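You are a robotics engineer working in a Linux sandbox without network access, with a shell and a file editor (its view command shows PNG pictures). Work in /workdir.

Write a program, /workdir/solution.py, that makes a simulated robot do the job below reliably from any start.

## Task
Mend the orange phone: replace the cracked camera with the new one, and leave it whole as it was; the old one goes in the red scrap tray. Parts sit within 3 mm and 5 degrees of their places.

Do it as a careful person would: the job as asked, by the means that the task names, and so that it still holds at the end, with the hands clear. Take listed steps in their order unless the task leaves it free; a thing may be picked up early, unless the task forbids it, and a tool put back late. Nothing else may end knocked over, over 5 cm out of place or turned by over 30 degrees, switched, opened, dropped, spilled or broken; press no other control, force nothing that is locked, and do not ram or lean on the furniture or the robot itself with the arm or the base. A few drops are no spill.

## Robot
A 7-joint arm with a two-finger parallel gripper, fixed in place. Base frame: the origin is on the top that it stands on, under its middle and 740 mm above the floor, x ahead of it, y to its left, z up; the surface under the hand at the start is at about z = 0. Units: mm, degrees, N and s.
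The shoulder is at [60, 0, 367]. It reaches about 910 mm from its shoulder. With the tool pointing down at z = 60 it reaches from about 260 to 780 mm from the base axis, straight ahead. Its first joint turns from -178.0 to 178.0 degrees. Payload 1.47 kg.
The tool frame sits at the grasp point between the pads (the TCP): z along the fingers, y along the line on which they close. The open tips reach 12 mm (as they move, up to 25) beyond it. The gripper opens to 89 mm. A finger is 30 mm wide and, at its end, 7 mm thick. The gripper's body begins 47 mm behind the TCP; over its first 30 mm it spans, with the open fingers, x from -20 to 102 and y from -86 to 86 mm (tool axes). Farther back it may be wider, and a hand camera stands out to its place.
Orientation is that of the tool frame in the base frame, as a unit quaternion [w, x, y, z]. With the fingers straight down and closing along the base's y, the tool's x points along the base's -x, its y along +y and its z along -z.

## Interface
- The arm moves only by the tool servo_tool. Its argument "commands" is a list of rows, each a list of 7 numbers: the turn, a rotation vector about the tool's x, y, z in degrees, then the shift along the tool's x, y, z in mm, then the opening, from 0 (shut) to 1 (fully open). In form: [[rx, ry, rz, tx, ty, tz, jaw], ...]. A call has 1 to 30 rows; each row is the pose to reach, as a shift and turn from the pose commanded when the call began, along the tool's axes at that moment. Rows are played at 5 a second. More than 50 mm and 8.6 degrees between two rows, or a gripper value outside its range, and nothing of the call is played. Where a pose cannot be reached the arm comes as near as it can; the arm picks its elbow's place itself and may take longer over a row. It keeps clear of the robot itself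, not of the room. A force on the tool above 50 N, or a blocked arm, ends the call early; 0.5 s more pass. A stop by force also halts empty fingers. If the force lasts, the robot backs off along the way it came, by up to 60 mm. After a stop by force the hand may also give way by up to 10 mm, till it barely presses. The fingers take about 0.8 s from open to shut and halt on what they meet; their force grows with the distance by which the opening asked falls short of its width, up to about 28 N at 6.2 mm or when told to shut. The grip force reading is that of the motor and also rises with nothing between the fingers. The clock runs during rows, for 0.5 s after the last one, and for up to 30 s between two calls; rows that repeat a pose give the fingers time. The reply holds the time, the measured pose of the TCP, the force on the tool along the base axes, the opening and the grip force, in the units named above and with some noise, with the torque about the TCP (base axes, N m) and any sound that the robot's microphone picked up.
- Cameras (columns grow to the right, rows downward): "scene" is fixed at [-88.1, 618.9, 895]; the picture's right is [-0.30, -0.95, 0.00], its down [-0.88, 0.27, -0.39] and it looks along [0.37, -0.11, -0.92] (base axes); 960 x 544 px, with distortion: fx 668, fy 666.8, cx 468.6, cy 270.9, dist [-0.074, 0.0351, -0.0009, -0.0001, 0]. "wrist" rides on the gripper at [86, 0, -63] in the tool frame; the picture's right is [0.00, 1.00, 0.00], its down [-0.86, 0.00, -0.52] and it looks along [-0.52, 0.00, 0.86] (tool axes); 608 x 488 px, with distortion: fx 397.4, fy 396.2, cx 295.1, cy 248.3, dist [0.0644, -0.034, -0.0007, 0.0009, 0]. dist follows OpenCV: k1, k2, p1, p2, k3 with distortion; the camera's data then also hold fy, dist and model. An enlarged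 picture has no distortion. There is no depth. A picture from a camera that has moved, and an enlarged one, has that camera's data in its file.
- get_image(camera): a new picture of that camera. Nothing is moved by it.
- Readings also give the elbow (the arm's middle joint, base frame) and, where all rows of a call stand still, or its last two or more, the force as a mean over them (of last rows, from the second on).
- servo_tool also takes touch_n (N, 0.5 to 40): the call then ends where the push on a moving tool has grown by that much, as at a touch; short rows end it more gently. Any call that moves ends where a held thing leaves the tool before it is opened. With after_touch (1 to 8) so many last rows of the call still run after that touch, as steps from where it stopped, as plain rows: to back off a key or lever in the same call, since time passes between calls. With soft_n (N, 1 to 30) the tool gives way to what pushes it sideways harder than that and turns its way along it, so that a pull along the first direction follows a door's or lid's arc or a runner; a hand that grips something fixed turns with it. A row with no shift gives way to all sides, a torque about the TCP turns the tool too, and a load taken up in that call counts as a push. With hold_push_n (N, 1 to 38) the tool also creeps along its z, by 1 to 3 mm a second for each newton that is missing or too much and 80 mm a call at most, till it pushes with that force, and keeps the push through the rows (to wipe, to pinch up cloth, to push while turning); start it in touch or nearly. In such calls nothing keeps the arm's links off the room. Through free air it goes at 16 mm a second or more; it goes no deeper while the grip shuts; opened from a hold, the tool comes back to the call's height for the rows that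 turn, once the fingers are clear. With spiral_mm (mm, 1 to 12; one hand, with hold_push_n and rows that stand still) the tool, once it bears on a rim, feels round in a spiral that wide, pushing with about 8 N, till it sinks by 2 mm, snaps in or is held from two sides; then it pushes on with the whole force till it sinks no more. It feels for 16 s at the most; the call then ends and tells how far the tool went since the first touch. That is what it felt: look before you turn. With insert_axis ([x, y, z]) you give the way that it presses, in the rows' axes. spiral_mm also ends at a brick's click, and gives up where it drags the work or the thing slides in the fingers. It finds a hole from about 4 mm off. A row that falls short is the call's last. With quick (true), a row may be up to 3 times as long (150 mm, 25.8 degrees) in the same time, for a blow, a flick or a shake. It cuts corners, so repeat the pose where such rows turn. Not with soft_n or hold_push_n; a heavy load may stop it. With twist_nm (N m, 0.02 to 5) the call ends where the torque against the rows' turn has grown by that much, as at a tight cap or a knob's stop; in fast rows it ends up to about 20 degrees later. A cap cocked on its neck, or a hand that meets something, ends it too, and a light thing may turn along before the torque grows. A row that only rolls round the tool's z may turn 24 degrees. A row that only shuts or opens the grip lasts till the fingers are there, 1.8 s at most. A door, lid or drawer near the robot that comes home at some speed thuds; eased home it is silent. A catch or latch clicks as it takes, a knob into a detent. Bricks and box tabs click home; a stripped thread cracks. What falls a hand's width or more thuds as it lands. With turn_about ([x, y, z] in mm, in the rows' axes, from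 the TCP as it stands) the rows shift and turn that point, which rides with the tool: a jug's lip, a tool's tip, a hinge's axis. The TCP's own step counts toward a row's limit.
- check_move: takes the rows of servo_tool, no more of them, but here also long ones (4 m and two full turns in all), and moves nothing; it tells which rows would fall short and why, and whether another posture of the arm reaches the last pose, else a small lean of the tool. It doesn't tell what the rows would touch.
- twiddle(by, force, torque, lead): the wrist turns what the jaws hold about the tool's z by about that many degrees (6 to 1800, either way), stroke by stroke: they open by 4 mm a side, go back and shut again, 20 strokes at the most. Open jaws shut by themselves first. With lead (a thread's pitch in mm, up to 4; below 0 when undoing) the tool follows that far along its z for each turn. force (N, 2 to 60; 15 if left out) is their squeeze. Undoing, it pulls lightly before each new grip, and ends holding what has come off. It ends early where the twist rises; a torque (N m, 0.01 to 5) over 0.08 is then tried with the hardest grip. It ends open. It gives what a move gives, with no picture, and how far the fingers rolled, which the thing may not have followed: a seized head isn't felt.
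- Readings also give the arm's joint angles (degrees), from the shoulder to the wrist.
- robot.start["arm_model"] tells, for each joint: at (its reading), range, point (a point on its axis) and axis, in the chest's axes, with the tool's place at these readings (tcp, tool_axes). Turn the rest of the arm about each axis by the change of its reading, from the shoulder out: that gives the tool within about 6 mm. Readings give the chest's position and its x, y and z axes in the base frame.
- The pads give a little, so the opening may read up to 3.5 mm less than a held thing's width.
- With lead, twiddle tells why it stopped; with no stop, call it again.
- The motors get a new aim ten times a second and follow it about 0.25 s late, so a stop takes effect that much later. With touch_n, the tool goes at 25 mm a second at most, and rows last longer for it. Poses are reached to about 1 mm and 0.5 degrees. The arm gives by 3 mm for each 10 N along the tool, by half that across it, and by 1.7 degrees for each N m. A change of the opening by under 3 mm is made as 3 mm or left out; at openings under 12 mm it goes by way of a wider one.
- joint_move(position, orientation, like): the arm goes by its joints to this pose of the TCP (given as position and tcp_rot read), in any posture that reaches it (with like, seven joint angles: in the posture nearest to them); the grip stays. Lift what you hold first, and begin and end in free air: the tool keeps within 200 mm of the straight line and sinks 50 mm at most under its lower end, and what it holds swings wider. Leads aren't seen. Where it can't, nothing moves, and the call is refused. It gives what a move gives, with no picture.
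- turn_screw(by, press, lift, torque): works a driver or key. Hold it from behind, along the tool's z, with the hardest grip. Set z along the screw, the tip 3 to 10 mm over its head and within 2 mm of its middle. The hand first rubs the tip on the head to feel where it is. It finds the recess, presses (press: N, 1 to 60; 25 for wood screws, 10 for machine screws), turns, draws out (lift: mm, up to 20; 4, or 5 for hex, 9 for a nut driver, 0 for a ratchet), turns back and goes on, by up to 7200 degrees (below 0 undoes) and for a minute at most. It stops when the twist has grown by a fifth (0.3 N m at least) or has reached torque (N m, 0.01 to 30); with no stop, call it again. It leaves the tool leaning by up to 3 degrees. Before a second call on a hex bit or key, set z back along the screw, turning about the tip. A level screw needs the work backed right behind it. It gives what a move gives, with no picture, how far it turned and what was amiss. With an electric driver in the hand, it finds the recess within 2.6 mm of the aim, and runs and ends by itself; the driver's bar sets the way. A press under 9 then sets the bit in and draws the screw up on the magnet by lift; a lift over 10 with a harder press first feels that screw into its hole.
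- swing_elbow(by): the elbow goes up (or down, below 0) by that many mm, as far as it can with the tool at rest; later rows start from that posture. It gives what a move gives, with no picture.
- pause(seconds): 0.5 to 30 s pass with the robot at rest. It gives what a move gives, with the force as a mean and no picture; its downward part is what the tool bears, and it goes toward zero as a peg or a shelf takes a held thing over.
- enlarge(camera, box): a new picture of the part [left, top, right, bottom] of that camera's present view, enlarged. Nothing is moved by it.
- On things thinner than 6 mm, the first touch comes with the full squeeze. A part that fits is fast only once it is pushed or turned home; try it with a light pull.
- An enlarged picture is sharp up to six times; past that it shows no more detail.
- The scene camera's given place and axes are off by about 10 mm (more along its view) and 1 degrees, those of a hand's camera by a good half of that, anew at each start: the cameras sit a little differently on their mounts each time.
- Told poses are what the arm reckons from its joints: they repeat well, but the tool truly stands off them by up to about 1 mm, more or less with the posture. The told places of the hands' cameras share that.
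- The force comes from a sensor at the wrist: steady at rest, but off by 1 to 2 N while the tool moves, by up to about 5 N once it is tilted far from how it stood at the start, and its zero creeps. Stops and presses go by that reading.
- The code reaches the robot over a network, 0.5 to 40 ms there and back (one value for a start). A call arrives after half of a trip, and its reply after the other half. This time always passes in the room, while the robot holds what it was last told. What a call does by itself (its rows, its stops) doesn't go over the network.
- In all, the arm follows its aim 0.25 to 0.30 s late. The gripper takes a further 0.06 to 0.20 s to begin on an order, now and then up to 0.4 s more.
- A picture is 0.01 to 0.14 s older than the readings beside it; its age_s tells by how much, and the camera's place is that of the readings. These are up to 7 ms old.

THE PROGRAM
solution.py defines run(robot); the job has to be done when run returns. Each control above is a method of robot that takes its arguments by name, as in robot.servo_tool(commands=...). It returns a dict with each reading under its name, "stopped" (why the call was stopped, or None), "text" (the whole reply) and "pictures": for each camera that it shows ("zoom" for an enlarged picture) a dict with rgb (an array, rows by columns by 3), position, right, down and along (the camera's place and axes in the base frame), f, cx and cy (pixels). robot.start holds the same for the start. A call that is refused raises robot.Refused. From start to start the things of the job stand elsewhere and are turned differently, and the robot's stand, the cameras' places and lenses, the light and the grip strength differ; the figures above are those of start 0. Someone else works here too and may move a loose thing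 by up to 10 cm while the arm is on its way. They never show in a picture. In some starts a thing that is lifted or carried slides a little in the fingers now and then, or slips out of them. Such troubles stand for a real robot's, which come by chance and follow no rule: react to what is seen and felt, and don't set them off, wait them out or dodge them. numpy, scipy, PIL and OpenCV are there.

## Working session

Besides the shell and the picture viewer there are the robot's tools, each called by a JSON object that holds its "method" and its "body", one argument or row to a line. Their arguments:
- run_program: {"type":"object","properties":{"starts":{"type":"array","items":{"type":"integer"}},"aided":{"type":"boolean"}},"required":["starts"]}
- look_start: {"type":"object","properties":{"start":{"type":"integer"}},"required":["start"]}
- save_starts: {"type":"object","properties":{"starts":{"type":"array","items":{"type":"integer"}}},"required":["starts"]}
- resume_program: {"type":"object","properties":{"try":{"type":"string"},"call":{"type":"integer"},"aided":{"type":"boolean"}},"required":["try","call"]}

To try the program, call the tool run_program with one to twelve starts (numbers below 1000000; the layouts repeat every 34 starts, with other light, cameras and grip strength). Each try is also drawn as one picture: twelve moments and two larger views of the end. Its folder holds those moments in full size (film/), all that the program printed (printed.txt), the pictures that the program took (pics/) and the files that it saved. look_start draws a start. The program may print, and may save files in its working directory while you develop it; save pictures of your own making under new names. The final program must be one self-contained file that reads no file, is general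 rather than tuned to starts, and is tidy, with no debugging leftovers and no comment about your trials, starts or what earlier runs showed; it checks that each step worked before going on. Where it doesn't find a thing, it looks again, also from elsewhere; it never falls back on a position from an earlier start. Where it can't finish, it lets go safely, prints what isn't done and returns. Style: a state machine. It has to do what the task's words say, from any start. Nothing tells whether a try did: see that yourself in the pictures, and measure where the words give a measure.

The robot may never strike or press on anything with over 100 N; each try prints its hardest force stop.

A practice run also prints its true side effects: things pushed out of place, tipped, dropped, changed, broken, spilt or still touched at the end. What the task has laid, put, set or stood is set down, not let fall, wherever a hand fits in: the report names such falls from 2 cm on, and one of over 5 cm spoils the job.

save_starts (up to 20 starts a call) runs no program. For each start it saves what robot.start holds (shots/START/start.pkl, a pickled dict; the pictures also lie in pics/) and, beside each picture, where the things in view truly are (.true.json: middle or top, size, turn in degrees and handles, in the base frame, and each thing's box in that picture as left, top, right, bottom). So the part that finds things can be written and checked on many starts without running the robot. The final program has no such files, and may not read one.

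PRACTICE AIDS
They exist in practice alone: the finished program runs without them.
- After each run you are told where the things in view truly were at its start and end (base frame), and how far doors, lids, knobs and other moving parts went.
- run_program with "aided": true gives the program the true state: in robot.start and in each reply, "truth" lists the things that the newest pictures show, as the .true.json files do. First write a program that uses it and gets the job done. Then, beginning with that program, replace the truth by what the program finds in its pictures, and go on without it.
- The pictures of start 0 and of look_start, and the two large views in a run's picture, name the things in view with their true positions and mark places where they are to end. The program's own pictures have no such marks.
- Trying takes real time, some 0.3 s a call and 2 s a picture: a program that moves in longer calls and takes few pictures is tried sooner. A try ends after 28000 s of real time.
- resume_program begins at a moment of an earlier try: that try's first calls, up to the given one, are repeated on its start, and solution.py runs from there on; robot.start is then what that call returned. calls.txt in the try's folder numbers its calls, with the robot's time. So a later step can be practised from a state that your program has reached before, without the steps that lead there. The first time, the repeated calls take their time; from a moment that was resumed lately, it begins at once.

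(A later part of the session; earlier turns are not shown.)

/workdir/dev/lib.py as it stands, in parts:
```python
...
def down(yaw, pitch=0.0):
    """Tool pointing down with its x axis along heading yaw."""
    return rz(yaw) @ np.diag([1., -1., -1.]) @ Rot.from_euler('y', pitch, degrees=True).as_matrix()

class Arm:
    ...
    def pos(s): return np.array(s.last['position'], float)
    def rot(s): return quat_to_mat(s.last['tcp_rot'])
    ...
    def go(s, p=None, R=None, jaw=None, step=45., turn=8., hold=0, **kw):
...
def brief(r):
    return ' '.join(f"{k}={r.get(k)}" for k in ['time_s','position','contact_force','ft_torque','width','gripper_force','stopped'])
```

```bash
cd /workdir; ls -R runs | head -80; cat runs/002_start0/calls.txt; head -c 1500 runs/002_start0/printed.txt
```

```text
runs:
002_start0

runs/002_start0:
calls.txt
film
film.png
pics
printed.txt
solution.py

runs/002_start0/film:
00_0s.png
01_0s.png
02_6s.png
03_6s.png
04_6s.png
05_6s.png
06_12s.png
07_12s.png
08_12s.png
09_12s.png
10_17s.png
11_17s.png

runs/002_start0/pics:
000_scene.json
000_scene.png
000_wrist.json
000_wrist.png
001_zoom.json
001_zoom.png
002_zoom.json
002_zoom.png
003_zoom.json
003_zoom.png
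004_zoom.json
004_zoom.png
005_zoom.json
005_zoom.png
006_zoom.json
006_zoom.png
007_zoom.json
007_zoom.png
009_wrist.json
009_wrist.png
011_wrist.json
011_wrist.png
012_zoom.json
012_zoom.png
013_zoom.json
013_zoom.png
014_zoom.json
014_zoom.png
019_wrist.json
019_wrist.png
020_zoom.json
020_zoom.png
021_zoom.json
021_zoom.png
025_wrist.json
025_wrist.png
027_wrist.json
027_wrist.png
1 0.1 s enlarge
2 0.1 s enlarge
3 0.2 s enlarge
4 0.2 s enlarge
5 0.3 s enlarge
6 0.3 s enlarge
7 0.4 s enlarge
8 2.7 s servo_tool
9 2.7 s get_image
10 4.0 s servo_tool
11 4.1 s get_image
12 4.1 s enlarge
13 4.2 s enlarge
14 4.2 s enlarge
15 6.1 s servo_tool
16 9.1 s servo_tool
17 10.2 s servo_tool
18 10.2 s get_image
19 10.3 s enlarge
20 10.3 s enlarge
21 11.6 s servo_tool
22 14.6 s servo_tool
23 14.6 s get_image
24 16.6 s servo_tool
25 16.6 s get_image
[{'name': 'opened chassis', 'centre': [220.0, 520.0, 23.0], 'size': [58.0, 121.0, 6.0], 'yaw': -90.0, 'tilt': 0, 'foot_top_z': [20.0, 27.0]}, {'name': 'rear shell', 'centre': [220.0, 520.0, 30.0], 'size': [58.0, 121.0, 11.0], 'yaw': -90.0, 'tilt': 0, 'foot_top_z': [24.0, 35.0]}, {'name': 'new camera', 'centre': [312.0, 568.0, 2.0], 'size': [13.0, 13.0, 5.0], 'yaw': 46.0, 'tilt': 0, 'foot_top_z': [0.0, 5.0]}, {'name': 'bumper case', 'centre': [220.0, 520.0, 31.0], 'size': [62.0, 125.0, 11.0], 'yaw': -90.0, 'tilt': 0, 'foot_top_z': [25.0, 37.0]}, {'name': 'red scrap tray', 'top': [275.0, 665.0, 4.0], 'size': [92.0, 76.0], 'yaw': -90.0}, {'name': 'round cell', 'centre': [185.0, 130.0, 35.0], 'size': [18.0, 18.0, 65.0], 'yaw': -90.0, 'tilt': 0, 'foot_top_z': [2.0, 67.0]}, {'name': 'round cell', 'centre': [237.0, 130.0, 35.0], 'size': [18.0, 18.0, 65.0], 'yaw': -40.0, 'tilt': 0, 'foot_top_z': [2.0, 67.0]}]
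{'position': array([-88.1, 618.9, 895. ]), 'right': array([-0.2968, -0.9549,  0.    ]), 'down': array([-0.8809,  0.2738, -0.3861]), 'along': array([ 0.3687, -0.1146, -0.9224]), 'f': 2706.5, 'cx': 1008.4, 'cy': 1117.5, 'age_s': 0.14, 'rgb': (544, 960, 3)}
{'position': array([-88.1, 618.9, 895. ]), 'right': array([-0.2968, -0.9549,  0.    ]), 'down': array([-0.8809,  0.2738, -0.3861]), 'along': array([ 0.3687, -0.1146, -0.9224]), 'f': 3216.9, 'cx': 375.4, 'cy': 1322.9, 'age_s': 0.133, 'rgb': (544, 960, 3)}
{'position': array([-88.1, 618.9, 895. ]), 'right': array([-0.2968, -0.9549
```

View /workdir/runs/002_start0/film.png

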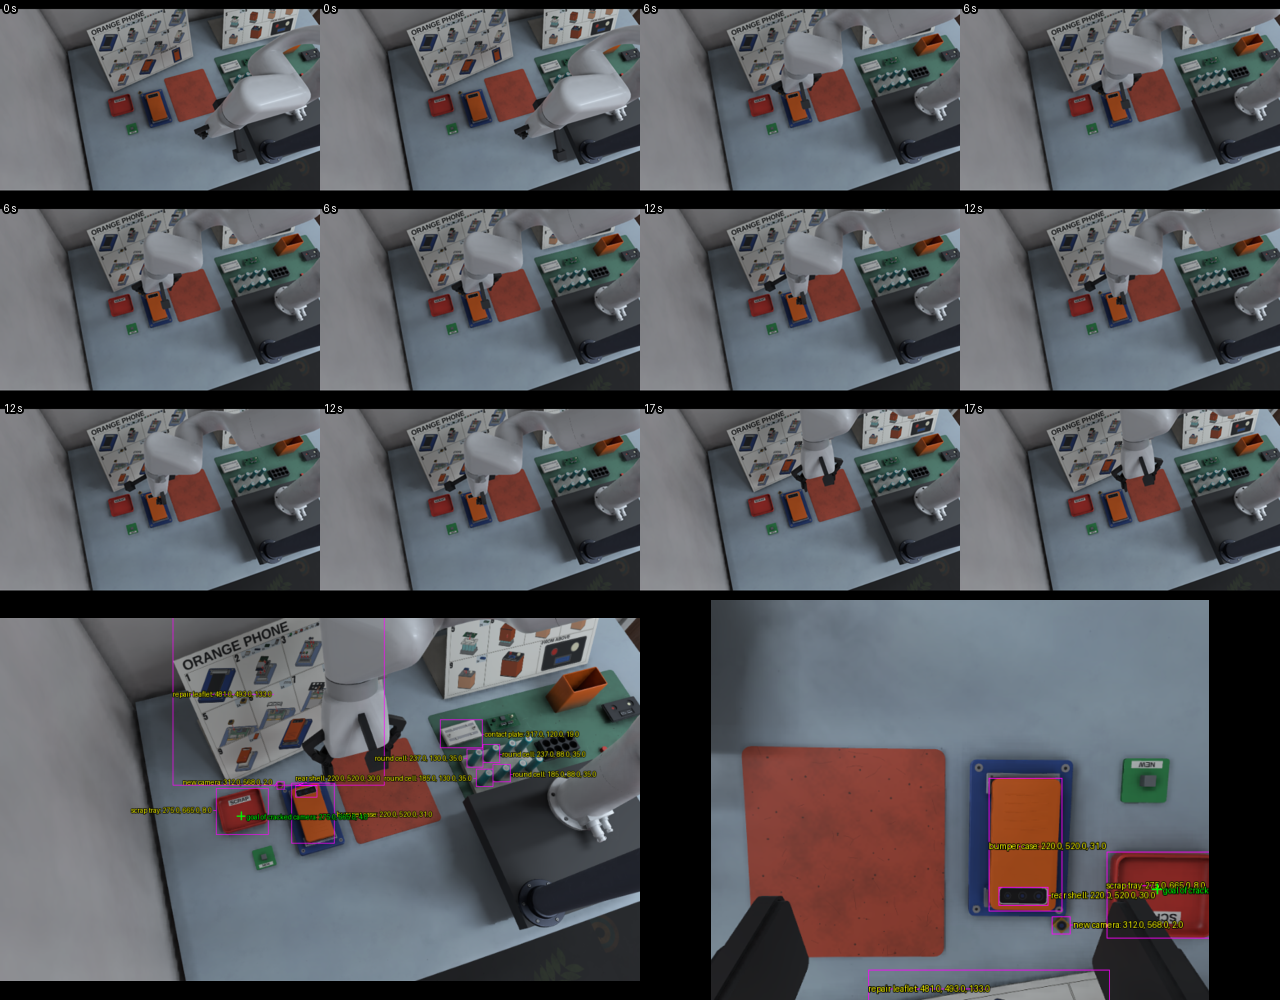

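```bash
cd /workdir; cat > dev/mont.py <<'EOF'
import sys
from PIL import Image, ImageDraw
out=sys.argv[1]; cols=int(sys.argv[2]); fs=sys.argv[3:]
ims=[Image.open(f).convert('RGB') for f in fs]
w=max(i.width for i in ims); h=max(i.height for i in ims)
rows=(len(ims)+cols-1)//cols
m=Image.new('RGB',(w*cols,h*rows))
for k,i in enumerate(ims):
    ImageDraw.Draw(i).text((3,3),'/'.join(fs[k].split('/')[-3:]),fill=(255,255,0))
    m.paste(i,((k%cols)*w,(k//cols)*h))
if m.width>2000: m=m.resize((2000,m.height*2000//m.width),Image.LANCZOS)
m.save(out)
EOF
P=runs/002_start0/pics; python3 dev/mont.py /tmp/a.png 2 $P/00[1-4]_zoom.png;  python3 dev/mont.py /tmp/b.png 3 $P/011_wrist.png $P/01[2-4]_zoom.png $P/019_wrist.png $P/02[01]_zoom.png $P/025_wrist.png $P/006_zoom.png
```

```text
(no output)
```

View /tmp/a.png

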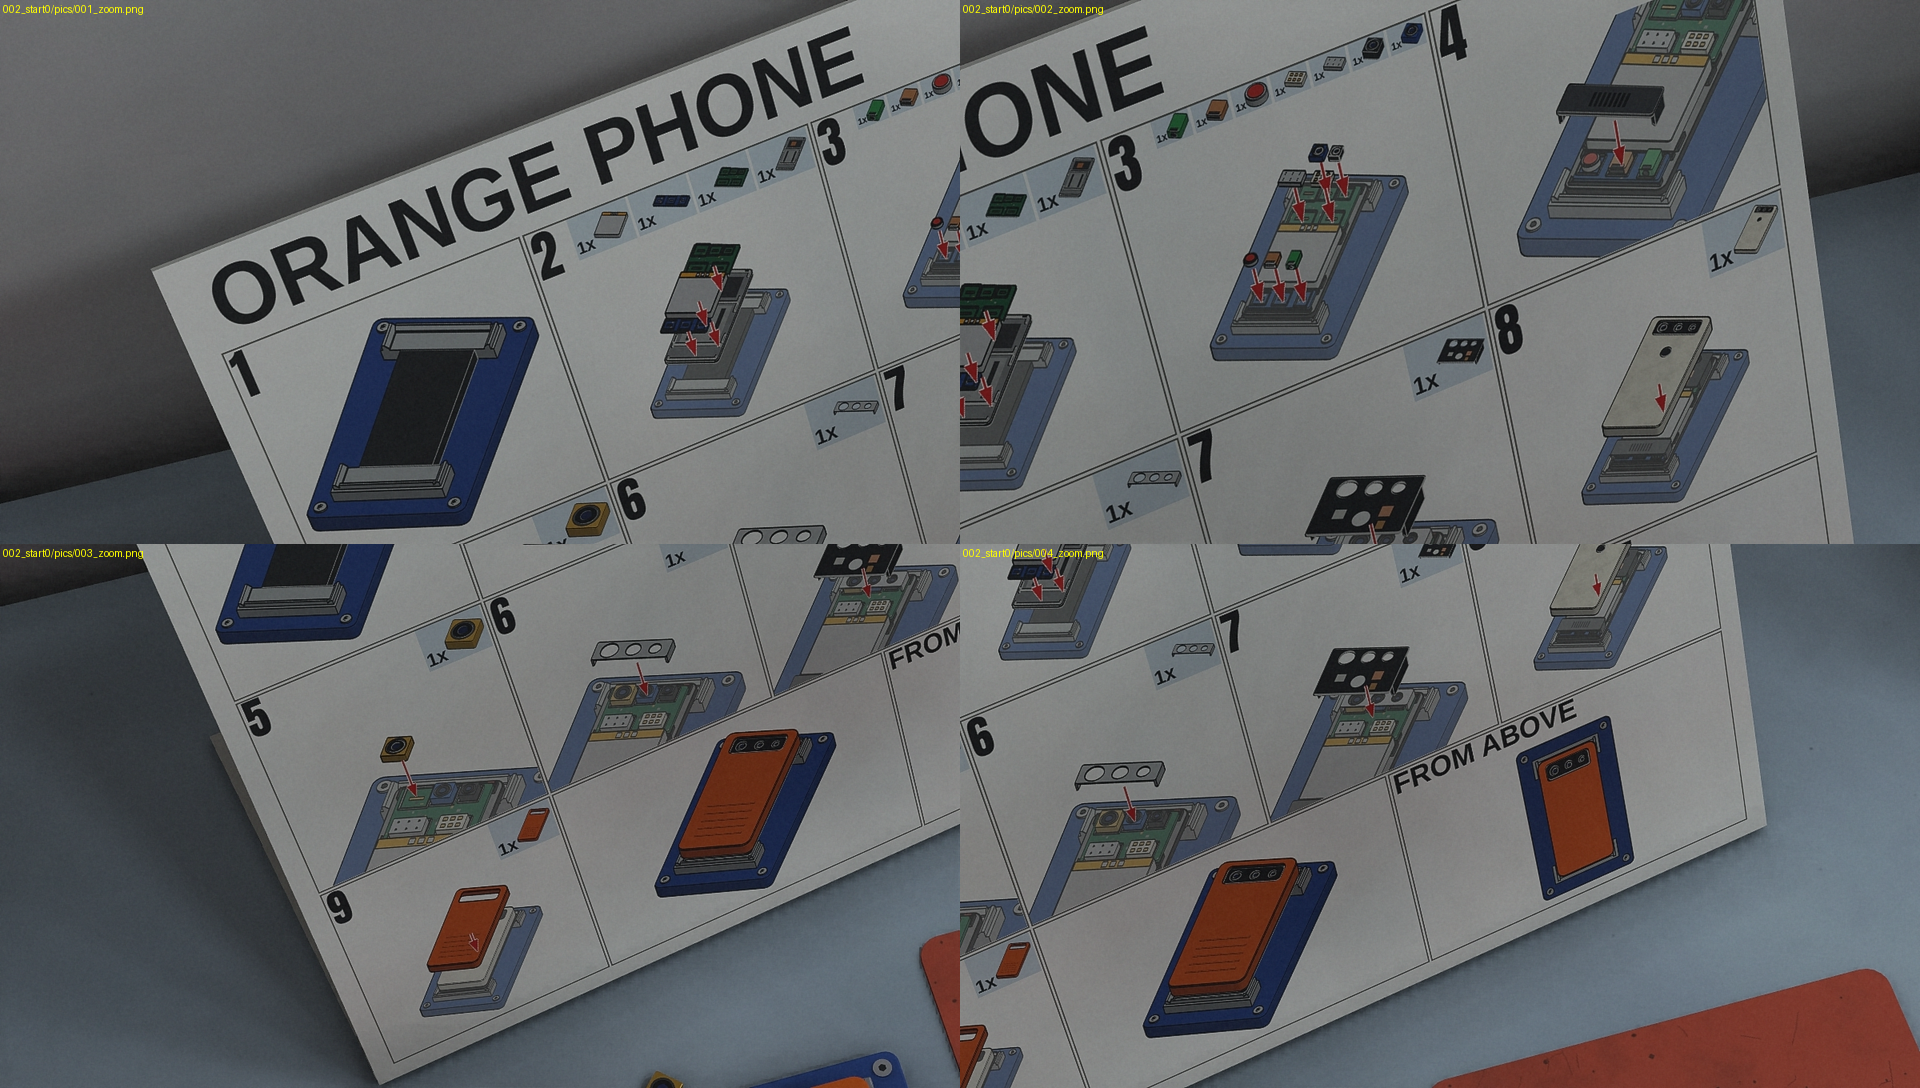

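View /tmp/b.png

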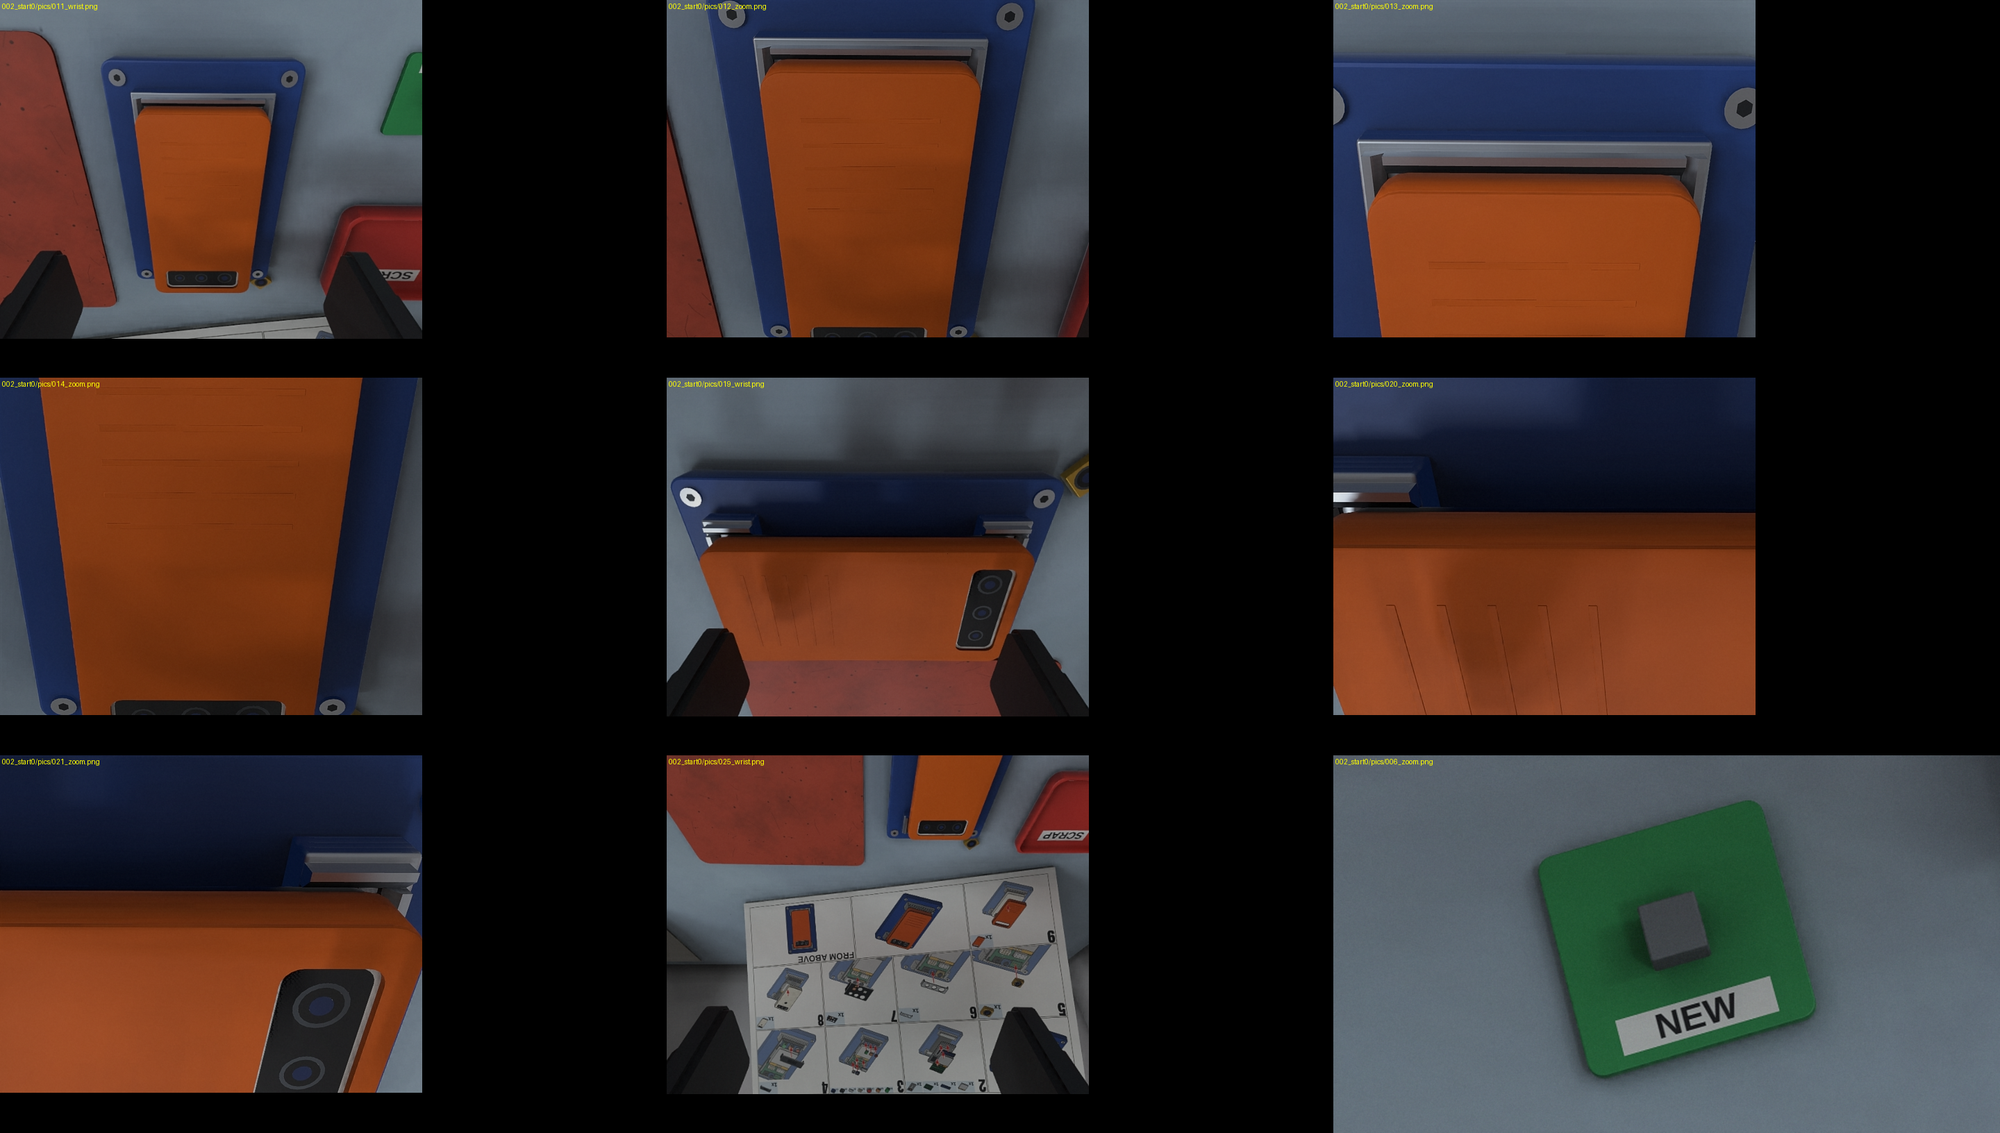

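```bash
cd /workdir; cat > dev/e1.py <<'EOF'
def run(robot):
    for box in ([335,145,390,200],[385,118,445,172],[450,88,505,140],[515,55,565,105],[505,0,560,55],[440,22,490,75],[378,52,420,102],[295,70,360,130]):
        r=robot.enlarge(camera='scene',box=box)
    a=Arm(robot)
    r=a.go([220,520,150],down(180))
    # side views
    r=a.go([220,530,80],down(90,-30)); print(brief(r))
    r=robot.enlarge(camera='wrist',box=[100,100,500,400])
    r=a.go([220,520,150],down(180))
    r=a.go([220,520,55],down(180),jaw=0.85); print(brief(r))
    r=robot.get_image(camera='wrist')
    r=a.go([220,520,44],down(180)); print(brief(r))
    r=a.go(jaw=0.0,hold=4); print(brief(r))
    r=robot.get_image(camera='wrist')
    for dz in (1,2,3,4,6,8,12,20,40):
        r=a.go([220,520,44+dz],hold=2); print(dz,brief(r)); 
        if 'sound' in r['text']: print(r['text'])
    print(r['text'])
    r=robot.get_image(camera='wrist')
    print(r['truth'])
    r=robot.enlarge(camera='scene',box=[400,210,560,360])
EOF
cat dev/lib.py dev/e1.py > solution.py
```

```text
(no output)
```

{"method": "run_program", "body": {
  "starts": [0],
  "aided": true
}}

```text
start 0: the program ran to its end; ended at 24 s after 28 calls; force stops 0; side effects: mend case is still touched; picture: runs/003_start0/film.png
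truly, at the start (base frame, mm): opened chassis middle [220.0, 520.0, 23.0], turned -90.0 degrees; rear shell middle [220.0, 520.0, 30.0], turned -90.0 degrees; new camera middle [312.0, 568.0, 2.0], turned 46.0 degrees; bumper case middle [220.0, 520.0, 31.0], turned -90.0 degrees; red scrap tray top [275.0, 665.0, 4.0], turned -90.0 degrees; round cell middle [185.0, 130.0, 35.0], turned -90.0 degrees; round cell middle [237.0, 130.0, 35.0], turned -40.0 degrees
truly, at the end (base frame, mm): opened chassis middle [220.0, 520.0, 23.0], turned -90.0 degrees; rear shell middle [220.0, 520.0, 30.0], turned -90.0 degrees; new camera middle [312.0, 568.0, 2.0], turned 46.0 degrees; bumper case middle [220.0, 520.0, 71.0], turned -90.0 degrees; red scrap tray top [275.0, 665.0, 4.0], turned -90.0 degrees; scrap tray middle [275.0, 665.0, 8.0], turned -90.0 degrees; repair leaflet middle [481.0, 493.0, 133.0], turned -79.0 degrees; round cell middle [237.0, 130.0, 35.0], turned -40.0 degrees; round cell middle [185.0, 130.0, 35.0], turned -90.0 degrees; contact plate middle [317.0, 120.0, 19.0], turned -88.0 degrees; round cell middle [237.0, 88.0, 35.0], turned 60.0 degrees; round cell middle [185.0, 88.0, 35.0], turned 10.0 degrees
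me_s=22.1 position=[219.9, 520.1, 55.6] contact_force=[0.0, 0.0, -0.4] ft_torque=[0.0, 0.0, 0.0] width=61.7 gripper_force=27.8 stopped=None
20 time_s=23.3 position=[219.9, 519.9, 63.8] contact_force=[-0.2, 0.2, -0.4] ft_torque=[-0.03, -0.04, 0.01] width=61.7 gripper_force=27.6 stopped=None
40 time_s=24.4 position=[219.7, 520.0, 83.7] contact_force=[-0.3, 0.2, -0.5] ft_torque=[-0.04, -0.04, 0.0] width=61.7 gripper_force=27.3 stopped=None
time_s: 24.4
position: [219.7, 520.0, 83.7]
tcp_rot: [0.0, -0.001, 1.0, -0.002]
contact_force: [-0.3, 0.2, -0.5]
mean force: [-0.31, 0.19, -0.16]
ft_torque: [-0.04, -0.04, 0.0]
width: 61.7
gripper_force: 27.3
joint angles: [75.4, 36.0, -2.5, 110.4, 2.5, 33.7, -108.8]
elbow: [115.9, 207.1, 573.0]
joints allow a turn about the tool's z of: [200.0, -100.0]
chest position: [-0.1, 0.1, 367.0]
chest axes: [[1.0, 0.0, 0.0], [0.0, 1.0, 0.0], [0.0, 0.0, 1.0]]
[{'name': 'opened chassis', 'centre': [220.0, 520.0, 23.0], 'size': [58.0, 121.0, 6.0], 'yaw': -90.0, 'tilt': 0, 'foot_top_z': [20.0, 27.0]}, {'name': 'rear shell', 'centre': [220.0, 520.0, 30.0], 'size': [58.0, 121.0, 11.0], 'yaw': -90.0, 'tilt': 0, 'foot_top_z': [24.0, 35.0]}, {'name': 'new camera', 'centre': [312.0, 568.0, 2.0], 'size': [13.0, 13.0, 5.0], 'yaw': 46.0, 'tilt': 0, 'foot_top_z': [0.0, 5.0]}, {'name': 'bumper case', 'centre': [220.0, 520.0, 71.0], 'size': [62.0, 125.0, 11.0], 'yaw': -90.0, 'tilt': 0, 'foot_top_z': [65.0, 76.0]}, {'name': 'red scrap tray', 'top': [275.0, 665.0, 4.0], 'size': [92.0, 76.0], 'yaw': -90.0}, {'name': 'scrap tray', 'centre': [275.0, 665.0, 8.0], 'size': [100.0, 85.0, 16.0], 'yaw': -90.0, 'tilt': 0, 'foot_top_z': [0.0, 16.0]}, {'name': 'repair leaflet', 'centre': [481.0, 493.0, 133.0], 'size': [420.0, 193.0, 265.0], 'yaw': -79.0, 'tilt': 0, 'foot_top_z':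 [0.0, 265.0]}, {'name': 'round cell', 'centre': [237.0, 130.0, 35.0], 'size': [18.0, 18.0, 65.0], 'yaw': -40.0, 'tilt': 0, 'foot_top_z': [2.0, 67.0]}, {'name': 'round cell', 'centre': [185.0, 130.0, 35.0], 'size': [18.0, 18.0, 65.0], 'yaw': -90.0, 'tilt': 0, 'foot_top_z': [2.0, 67.0]}, {'name': 'contact plate', 'centre': [317.0, 120.0, 19.0], 'size': [89.0, 47.0, 18.0], 'yaw': -88.0, 'tilt': 0, 'foot_top_z': [10.0, 29.0]}, {'name': 'round cell', 'centre': [237.0, 88.0, 35.0], 'size': [18.0, 18.0, 65.0], 'yaw': 60.0, 'tilt': 0, 'foot_top_z': [2.0, 67.0]}, {'name': 'round cell', 'centre': [185.0, 88.0, 35.0], 'size': [18.0, 18.0, 65.0], 'yaw': 10.0, 'tilt': 0, 'foot_top_z': [2.0, 67.0]}]
```

```bash
cd /workdir; head -12 runs/003_start0/printed.txt | cut -c1-200; P=runs/003_start0/pics; ls $P | grep png | tr '\n' ' '; python3 - <<'EOF'
from PIL import Image
import glob
fs=sorted(glob.glob('/workdir/runs/003_start0/pics/*zoom.png'))
m=Image.new('RGB',(560*4,544*2))
for k,f in enumerate(fs[:8]):
    m.paste(Image.open(f).crop((200,0,760,544)).point(lambda v:min(255,v*1.7)),((k%4)*560,(k//4)*544))
m.resize((1800,874),Image.LANCZOS).save('/tmp/a.png')
EOF
python3 dev/mont.py /tmp/b.png 2 $(ls $P/*zoom.png | tail -2) $(ls $P/*wrist.png | tail -2)
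```

```text
time_s=6.3 position=[219.5, 529.2, 80.5] contact_force=[0.1, -0.1, -0.5] ft_torque=[-0.03, 0.01, -0.01] width=88.8 gripper_force=0.1 stopped=None
time_s=11.3 position=[220.0, 520.0, 54.8] contact_force=[-0.1, 0.3, -0.3] ft_torque=[-0.05, -0.01, 0.01] width=76.1 gripper_force=0.1 stopped=None
time_s=12.1 position=[220.1, 519.7, 44.0] contact_force=[-0.4, 0.0, 0.5] ft_torque=[0.0, -0.07, 0.01] width=76.1 gripper_force=0.1 stopped=None
time_s=14.1 position=[220.1, 520.0, 44.0] contact_force=[-0.2, 0.4, 0.4] ft_torque=[-0.06, -0.03, 0.0] width=61.7 gripper_force=27.8 stopped=None
1 time_s=15.2 position=[220.1, 519.9, 44.0] contact_force=[0.1, 1.4, -1.2] ft_torque=[-0.03, -0.04, 0.0] width=61.7 gripper_force=27.5 stopped=None
2 time_s=16.4 position=[220.1, 519.9, 44.0] contact_force=[0.4, 2.2, -4.0] ft_torque=[-0.04, -0.04, 0.01] width=61.7 gripper_force=27.5 stopped=None
3 time_s=17.5 position=[220.1, 520.4, 47.1] contact_force=[-0.2, 0.1, -0.3] ft_torque=[-0.03, -0.04, 0.0] width=61.7 gripper_force=27.9 stopped=None
4 time_s=18.7 position=[220.0, 520.1, 47.5] contact_force=[-0.3, 0.2, -0.2] ft_torque=[-0.04, -0.05, 0.0] width=61.7 gripper_force=27.8 stopped=None
6 time_s=19.8 position=[219.9, 520.3, 49.8] contact_force=[-0.3, 0.2, -0.4] ft_torque=[-0.03, -0.04, -0.01] width=61.7 gripper_force=27.4 stopped=None
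8 time_s=21.0 position=[219.8, 520.4, 51.7] contact_force=[-0.2, 0.2, -0.4] ft_torque=[-0.03, -0.03, 0.0] width=61.7 gripper_force=27.8 stopped=None
12 time_s=22.1 position=[219.9, 520.1, 55.6] contact_force=[0.0, 0.0, -0.4] ft_torque=[0.0, 0.0, 0.0] width=61.7 gripper_force=27.8 stopped=None
20 time_s=23.3 position=[219.9, 519.9, 63.8] contact_force=[-0.2, 0.2, -0.4] ft_torque=[-0.03, -0.04, 0.01] width=61.7 gripper_force=27.6 stopped=None
000_scene.png 000_wrist.png 001_zoom.png 002_zoom.png 003_zoom.png 004_zoom.png 005_zoom.png 006_zoom.png 007_zoom.png 008_zoom.png 012_zoom.png 016_wrist.png 019_wrist.png 031_wrist.png 032_zoom.png 
```

View /tmp/a.png

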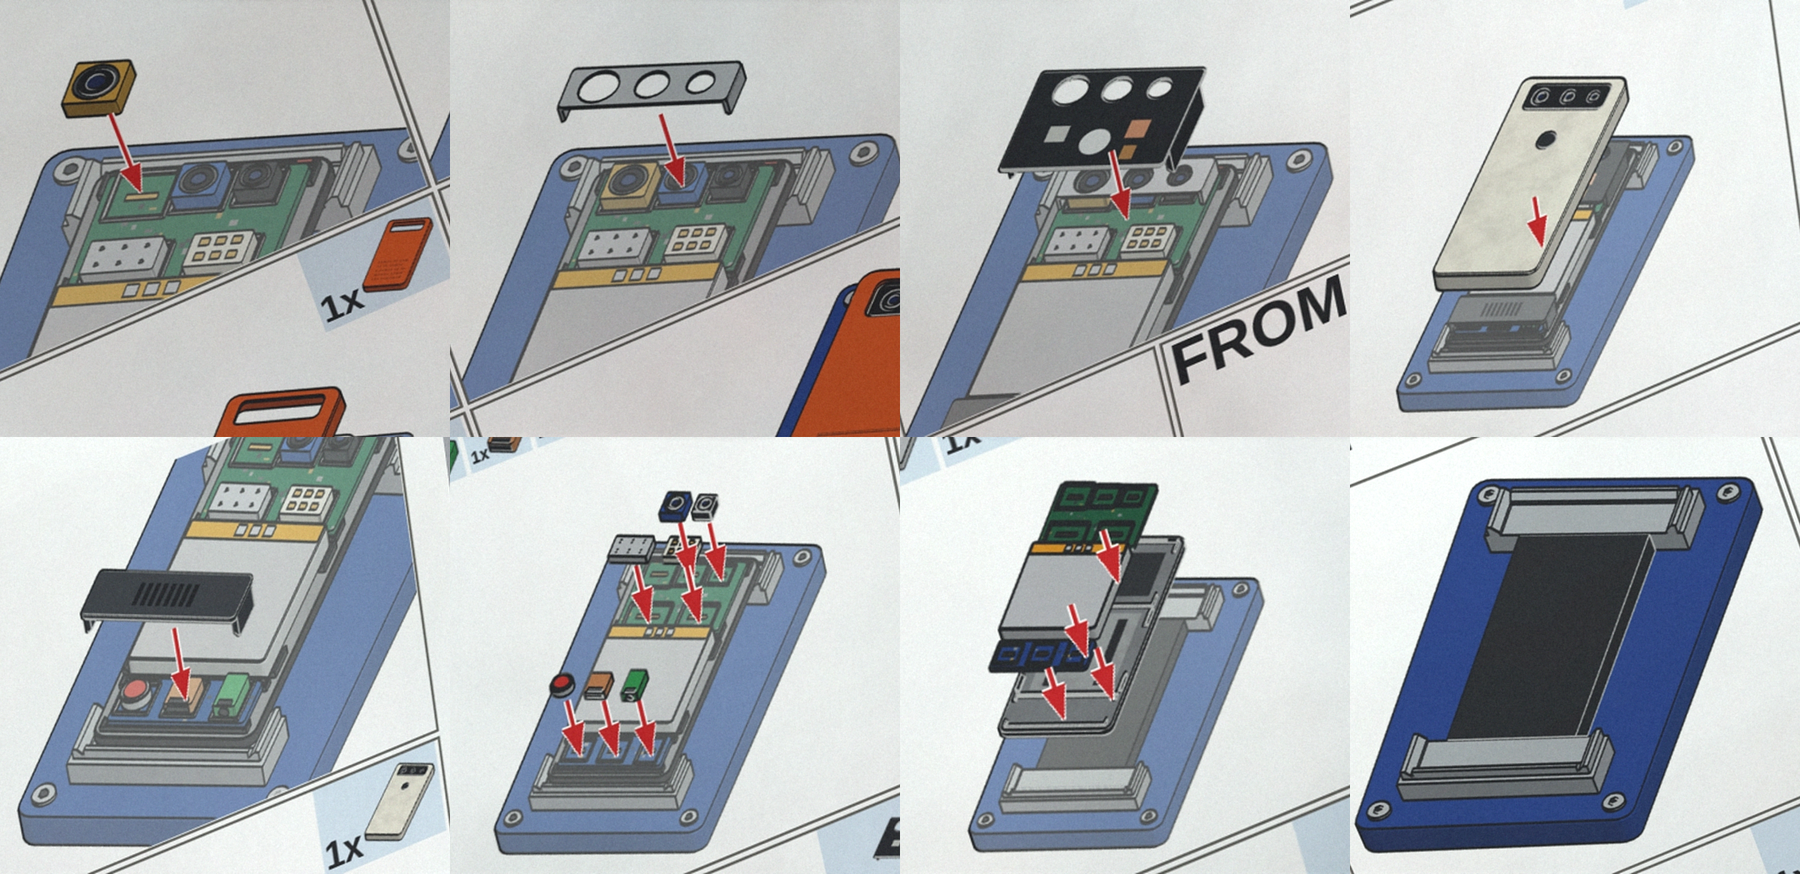

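View /tmp/b.png

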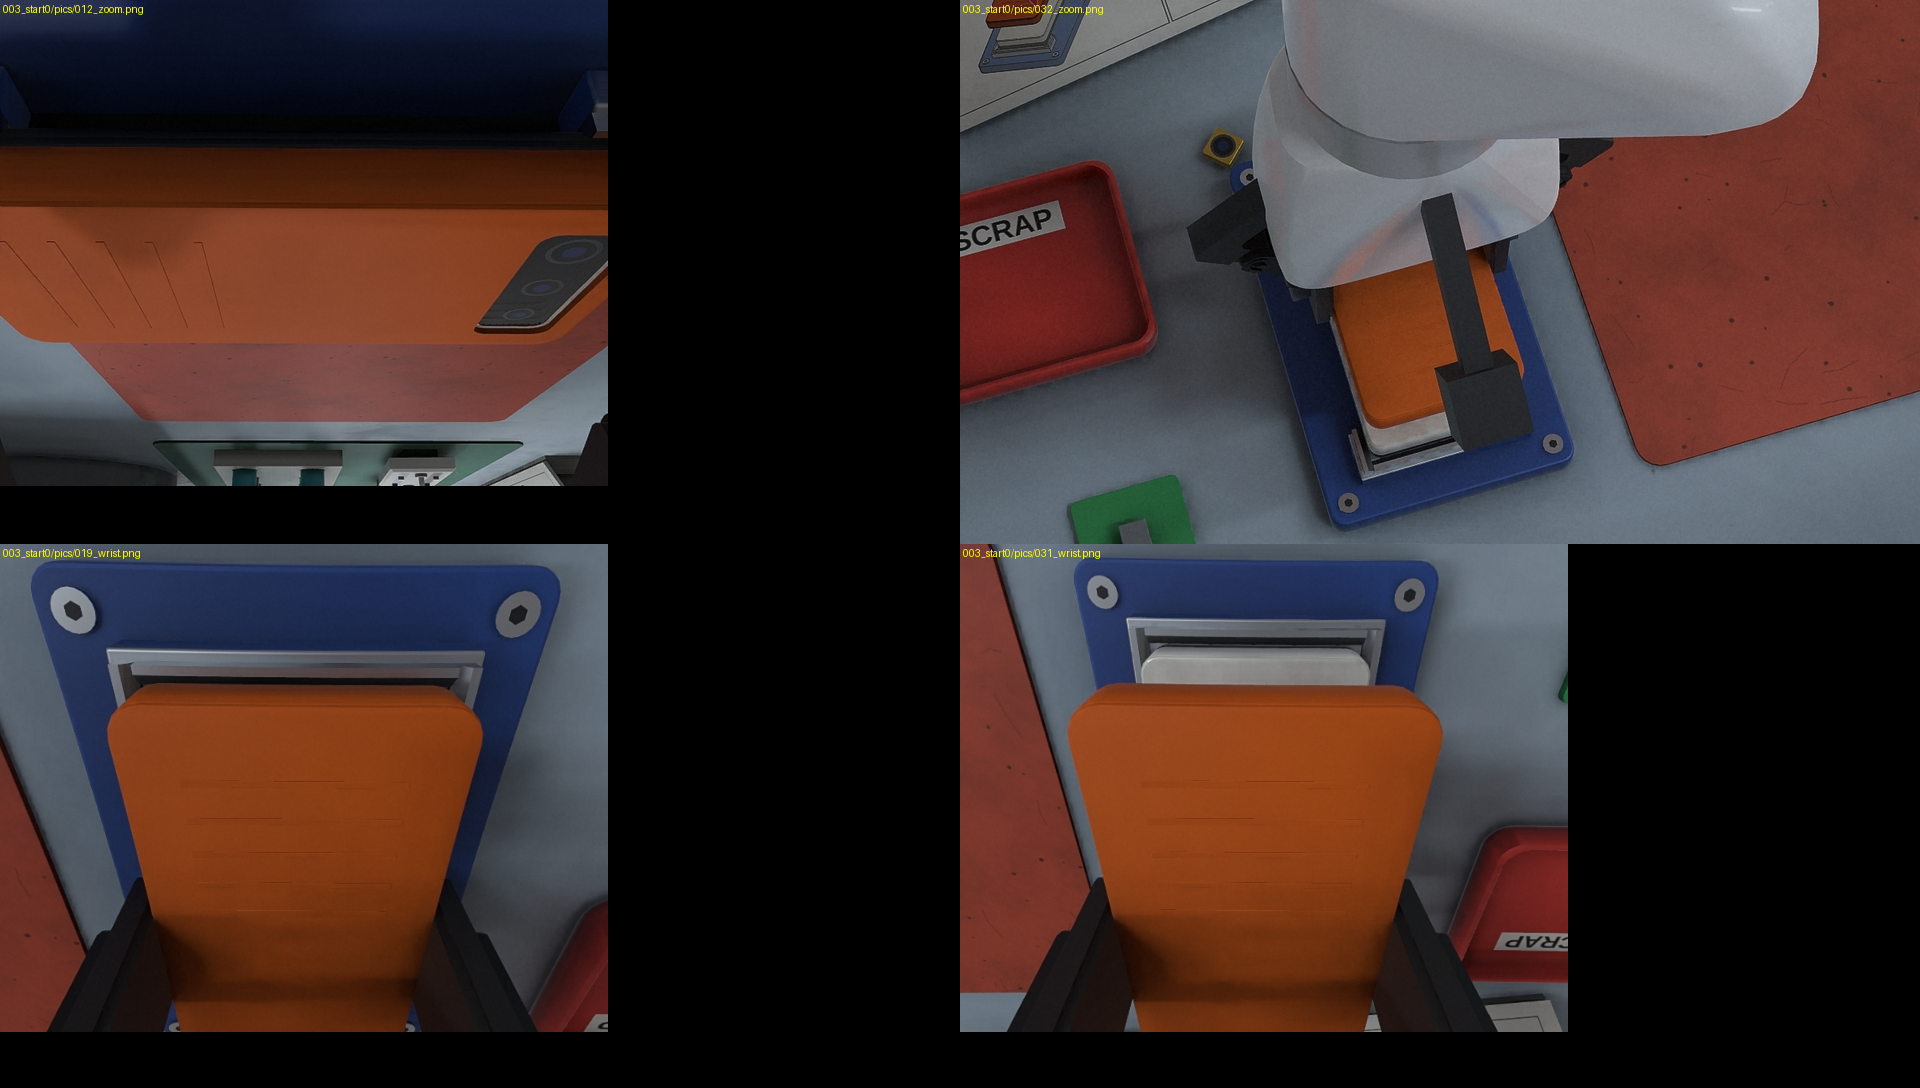

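```bash
cd /workdir; cat > dev/e1.py <<'EOF'
def run(robot):
    a=Arm(robot)
    r=a.go([80,480,60],down(180))
    for jaw in (1.0,0.85,0.7,0.6,0.5,0.4,0.3,0.2,0.14,0.0):
        r=a.go([80,480,32],jaw=jaw,hold=3)
        r=a.go([80,480,5],step=2.0,touch_n=3)
        r2=robot.pause(seconds=0.5)
        print(jaw,brief(r),'|',r2['position'],r2.get('mean force'))
        if jaw==1.0: print(r['text'])
        a.p,a.R=a.pos(),a.rot()
        r=a.go([80,480,35],down(180))
        r=robot.get_image(camera='wrist')
EOF
cat dev/lib.py dev/e1.py > solution.py
```

```text
(no output)
```

{"method": "run_program", "body": {
  "starts": [0]
}}

```text
start 0: the program ran to its end; ended at 54 s after 51 calls; force stops 0; side effects: none; picture: runs/004_start0/film.png
truly, at the start (base frame, mm): opened chassis middle [220.0, 520.0, 23.0], turned -90.0 degrees; rear shell middle [220.0, 520.0, 30.0], turned -90.0 degrees; new camera middle [312.0, 568.0, 2.0], turned 46.0 degrees; bumper case middle [220.0, 520.0, 31.0], turned -90.0 degrees; red scrap tray top [275.0, 665.0, 4.0], turned -90.0 degrees; round cell middle [185.0, 130.0, 35.0], turned -90.0 degrees; round cell middle [237.0, 130.0, 35.0], turned -40.0 degrees
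truly, at the end (base frame, mm): rear shell middle [220.0, 520.0, 30.0], turned -90.0 degrees; new camera middle [312.0, 568.0, 2.0], turned 46.0 degrees; bumper case middle [220.0, 520.0, 31.0], turned -90.0 degrees; red scrap tray top [275.0, 665.0, 4.0], turned -90.0 degrees; scrap tray middle [275.0, 665.0, 8.0], turned -90.0 degrees; repair leaflet middle [481.0, 493.0, 133.0], turned -79.0 degrees; contact plate middle [317.0, 120.0, 19.0], turned -88.0 degrees; round cell middle [185.0, 46.0, 35.0], turned 110.0 degrees
 the force on the tool changed by as much as was asked; the commanded pose now lies on the row's line, as far along as the tool got | [80.1, 479.6, 20.8] [-0.05, 0.31, 0.51]
0.6 time_s=22.5 position=[79.8, 480.3, 22.6] contact_force=[0.1, 0.4, 0.5] ft_torque=[-0.04, 0.0, 0.01] width=52.8 gripper_force=0.0 stopped=stopped in row 7: the force on the tool changed by as much as was asked; the commanded pose now lies on the row's line, as far along as the tool got | [79.8, 480.3, 22.6] [0.02, 0.38, 0.49]
0.5 time_s=27.4 position=[80.5, 479.3, 23.6] contact_force=[0.0, 0.3, 0.7] ft_torque=[-0.03, 0.0, 0.0] width=43.9 gripper_force=0.2 stopped=stopped in row 6: the force on the tool changed by as much as was asked; the commanded pose now lies on the row's line, as far along as the tool got | [80.5, 479.3, 23.6] [0.01, 0.33, 0.68]
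0.4 time_s=32.3 position=[79.4, 480.9, 24.5] contact_force=[0.0, 0.0, 0.6] ft_torque=[0.0, 0.0, -0.01] width=36.0 gripper_force=0.1 stopped=stopped in row 6: the force on the tool changed by as much as was asked; the commanded pose now lies on the row's line, as far along as the tool got | [79.4, 480.8, 24.5] [-0.02, 0.13, 0.51]
0.3 time_s=37.3 position=[80.0, 480.1, 25.1] contact_force=[-0.1, 0.4, 0.5] ft_torque=[-0.04, -0.01, 0.0] width=26.9 gripper_force=0.1 stopped=stopped in row 6: the force on the tool changed by as much as was asked; the commanded pose now lies on the row's line, as far along as the tool got | [80.0, 480.0, 25.1] [-0.13, 0.42, 0.37]
0.2 time_s=42.1 position=[80.1, 479.9, 25.4] contact_force=[0.1, 0.2, 0.7] ft_torque=[-0.05, 0.0, -0.01] width=18.0 gripper_force=0.0 stopped=stopped in row 6: the force on the tool changed by as much as was asked; the commanded pose now lies on the row's line, as far along as the tool got | [79.9, 480.0, 25.4] [0.06, 0.32, 0.5]
0.14 time_s=46.9 position=[80.3, 480.2, 25.2] contact_force=[-0.1, 0.0, 0.3] ft_torque=[0.01, -0.02, 0.0] width=12.0 gripper_force=0.0 stopped=stopped in row 5: the force on the tool changed by as much as was asked; the commanded pose now lies on the row's line, as far along as the tool got | [80.3, 480.2, 25.2] [-0.15, -0.02, 0.43]
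0.0 time_s=51.8 position=[79.9, 479.2, 24.5] contact_force=[-0.4, 0.5, 0.3] ft_torque=[-0.08, -0.07, 0.0] width=0.0 gripper_force=22.9 stopped=stopped in row 6: the force on the tool changed by as much as was asked; the commanded pose now lies on the row's line, as far along as the tool got | [79.9, 479.2, 24.5] [-0.34, 0.48, 0.31]
```

```bash
cd /workdir; cat runs/004_start0/printed.txt
```

```text
1.0 time_s=6.3 position=[79.9, 480.1, 12.2] contact_force=[0.0, 0.4, 0.6] ft_torque=[-0.08, 0.0, 0.0] width=88.8 gripper_force=0.1 stopped=stopped in row 12: the force on the tool changed by as much as was asked; the commanded pose now lies on the row's line, as far along as the tool got | [79.9, 480.0, 12.2] [-0.02, 0.54, 0.38]
time_s: 6.3
position: [79.9, 480.1, 12.2]
tcp_rot: [0.0, 0.0, 1.0, 0.0]
contact_force: [0.0, 0.4, 0.6]
ft_torque: [-0.08, 0.0, 0.0]
width: 88.8
gripper_force: 0.1
joint angles: [85.5, 39.1, 1.7, 122.9, -3.6, 18.0, -89.8]
elbow: [75.9, 225.0, 561.1]
joints allow a turn about the tool's z of: [120.0, -130.0]
chest position: [-0.1, 0.1, 367.0]
chest axes: [[1.0, 0.0, 0.0], [0.0, 1.0, 0.0], [0.0, 0.0, 1.0]]
stopped in row 12: the force on the tool changed by as much as was asked; the commanded pose now lies on the row's line, as far along as the tool got
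0.85 time_s=12.1 position=[80.0, 480.1, 16.8] contact_force=[-0.1, 0.7, 0.4] ft_torque=[-0.06, -0.02, 0.0] width=76.1 gripper_force=0.1 stopped=stopped in row 10: the force on the tool changed by as much as was asked; the commanded pose now lies on the row's line, as far along as the tool got | [80.0, 479.9, 16.8] [-0.14, 0.63, 0.49]
0.7 time_s=17.4 position=[80.1, 479.7, 20.8] contact_force=[-0.1, 0.3, 0.6] ft_torque=[-0.03, -0.02, 0.0] width=61.9 gripper_force=0.0 stopped=stopped in row 8: the force on the tool changed by as much as was asked; the commanded pose now lies on the row's line, as far along as the tool got | [80.1, 479.6, 20.8] [-0.05, 0.31, 0.51]
0.6 time_s=22.5 position=[79.8, 480.3, 22.6] contact_force=[0.1, 0.4, 0.5] ft_torque=[-0.04, 0.0, 0.01] width=52.8 gripper_force=0.0 stopped=stopped in row 7: the force on the tool changed by as much as was asked; the commanded pose now lies on the row's line, as far along as the tool got | [79.8, 480.3, 22.6] [0.02, 0.38, 0.49]
0.5 time_s=27.4 position=[80.5, 479.3, 23.6] contact_force=[0.0, 0.3, 0.7] ft_torque=[-0.03, 0.0, 0.0] width=43.9 gripper_force=0.2 stopped=stopped in row 6: the force on the tool changed by as much as was asked; the commanded pose now lies on the row's line, as far along as the tool got | [80.5, 479.3, 23.6] [0.01, 0.33, 0.68]
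0.4 time_s=32.3 position=[79.4, 480.9, 24.5] contact_force=[0.0, 0.0, 0.6] ft_torque=[0.0, 0.0, -0.01] width=36.0 gripper_force=0.1 stopped=stopped in row 6: the force on the tool changed by as much as was asked; the commanded pose now lies on the row's line, as far along as the tool got | [79.4, 480.8, 24.5] [-0.02, 0.13, 0.51]
0.3 time_s=37.3 position=[80.0, 480.1, 25.1] contact_force=[-0.1, 0.4, 0.5] ft_torque=[-0.04, -0.01, 0.0] width=26.9 gripper_force=0.1 stopped=stopped in row 6: the force on the tool changed by as much as was asked; the commanded pose now lies on the row's line, as far along as the tool got | [80.0, 480.0, 25.1] [-0.13, 0.42, 0.37]
0.2 time_s=42.1 position=[80.1, 479.9, 25.4] contact_force=[0.1, 0.2, 0.7] ft_torque=[-0.05, 0.0, -0.01] width=18.0 gripper_force=0.0 stopped=stopped in row 6: the force on the tool changed by as much as was asked; the commanded pose now lies on the row's line, as far along as the tool got | [79.9, 480.0, 25.4] [0.06, 0.32, 0.5]
0.14 time_s=46.9 position=[80.3, 480.2, 25.2] contact_force=[-0.1, 0.0, 0.3] ft_torque=[0.01, -0.02, 0.0] width=12.0 gripper_force=0.0 stopped=stopped in row 5: the force on the tool changed by as much as was asked; the commanded pose now lies on the row's line, as far along as the tool got | [80.3, 480.2, 25.2] [-0.15, -0.02, 0.43]
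0.0 time_s=51.8 position=[79.9, 479.2, 24.5] contact_force=[-0.4, 0.5, 0.3] ft_torque=[-0.08, -0.07, 0.0] width=0.0 gripper_force=22.9 stopped=stopped in row 6: the force on the tool changed by as much as was asked; the commanded pose now lies on the row's line, as far along as the tool got | [79.9, 479.2, 24.5] [-0.34, 0.48, 0.31]
```

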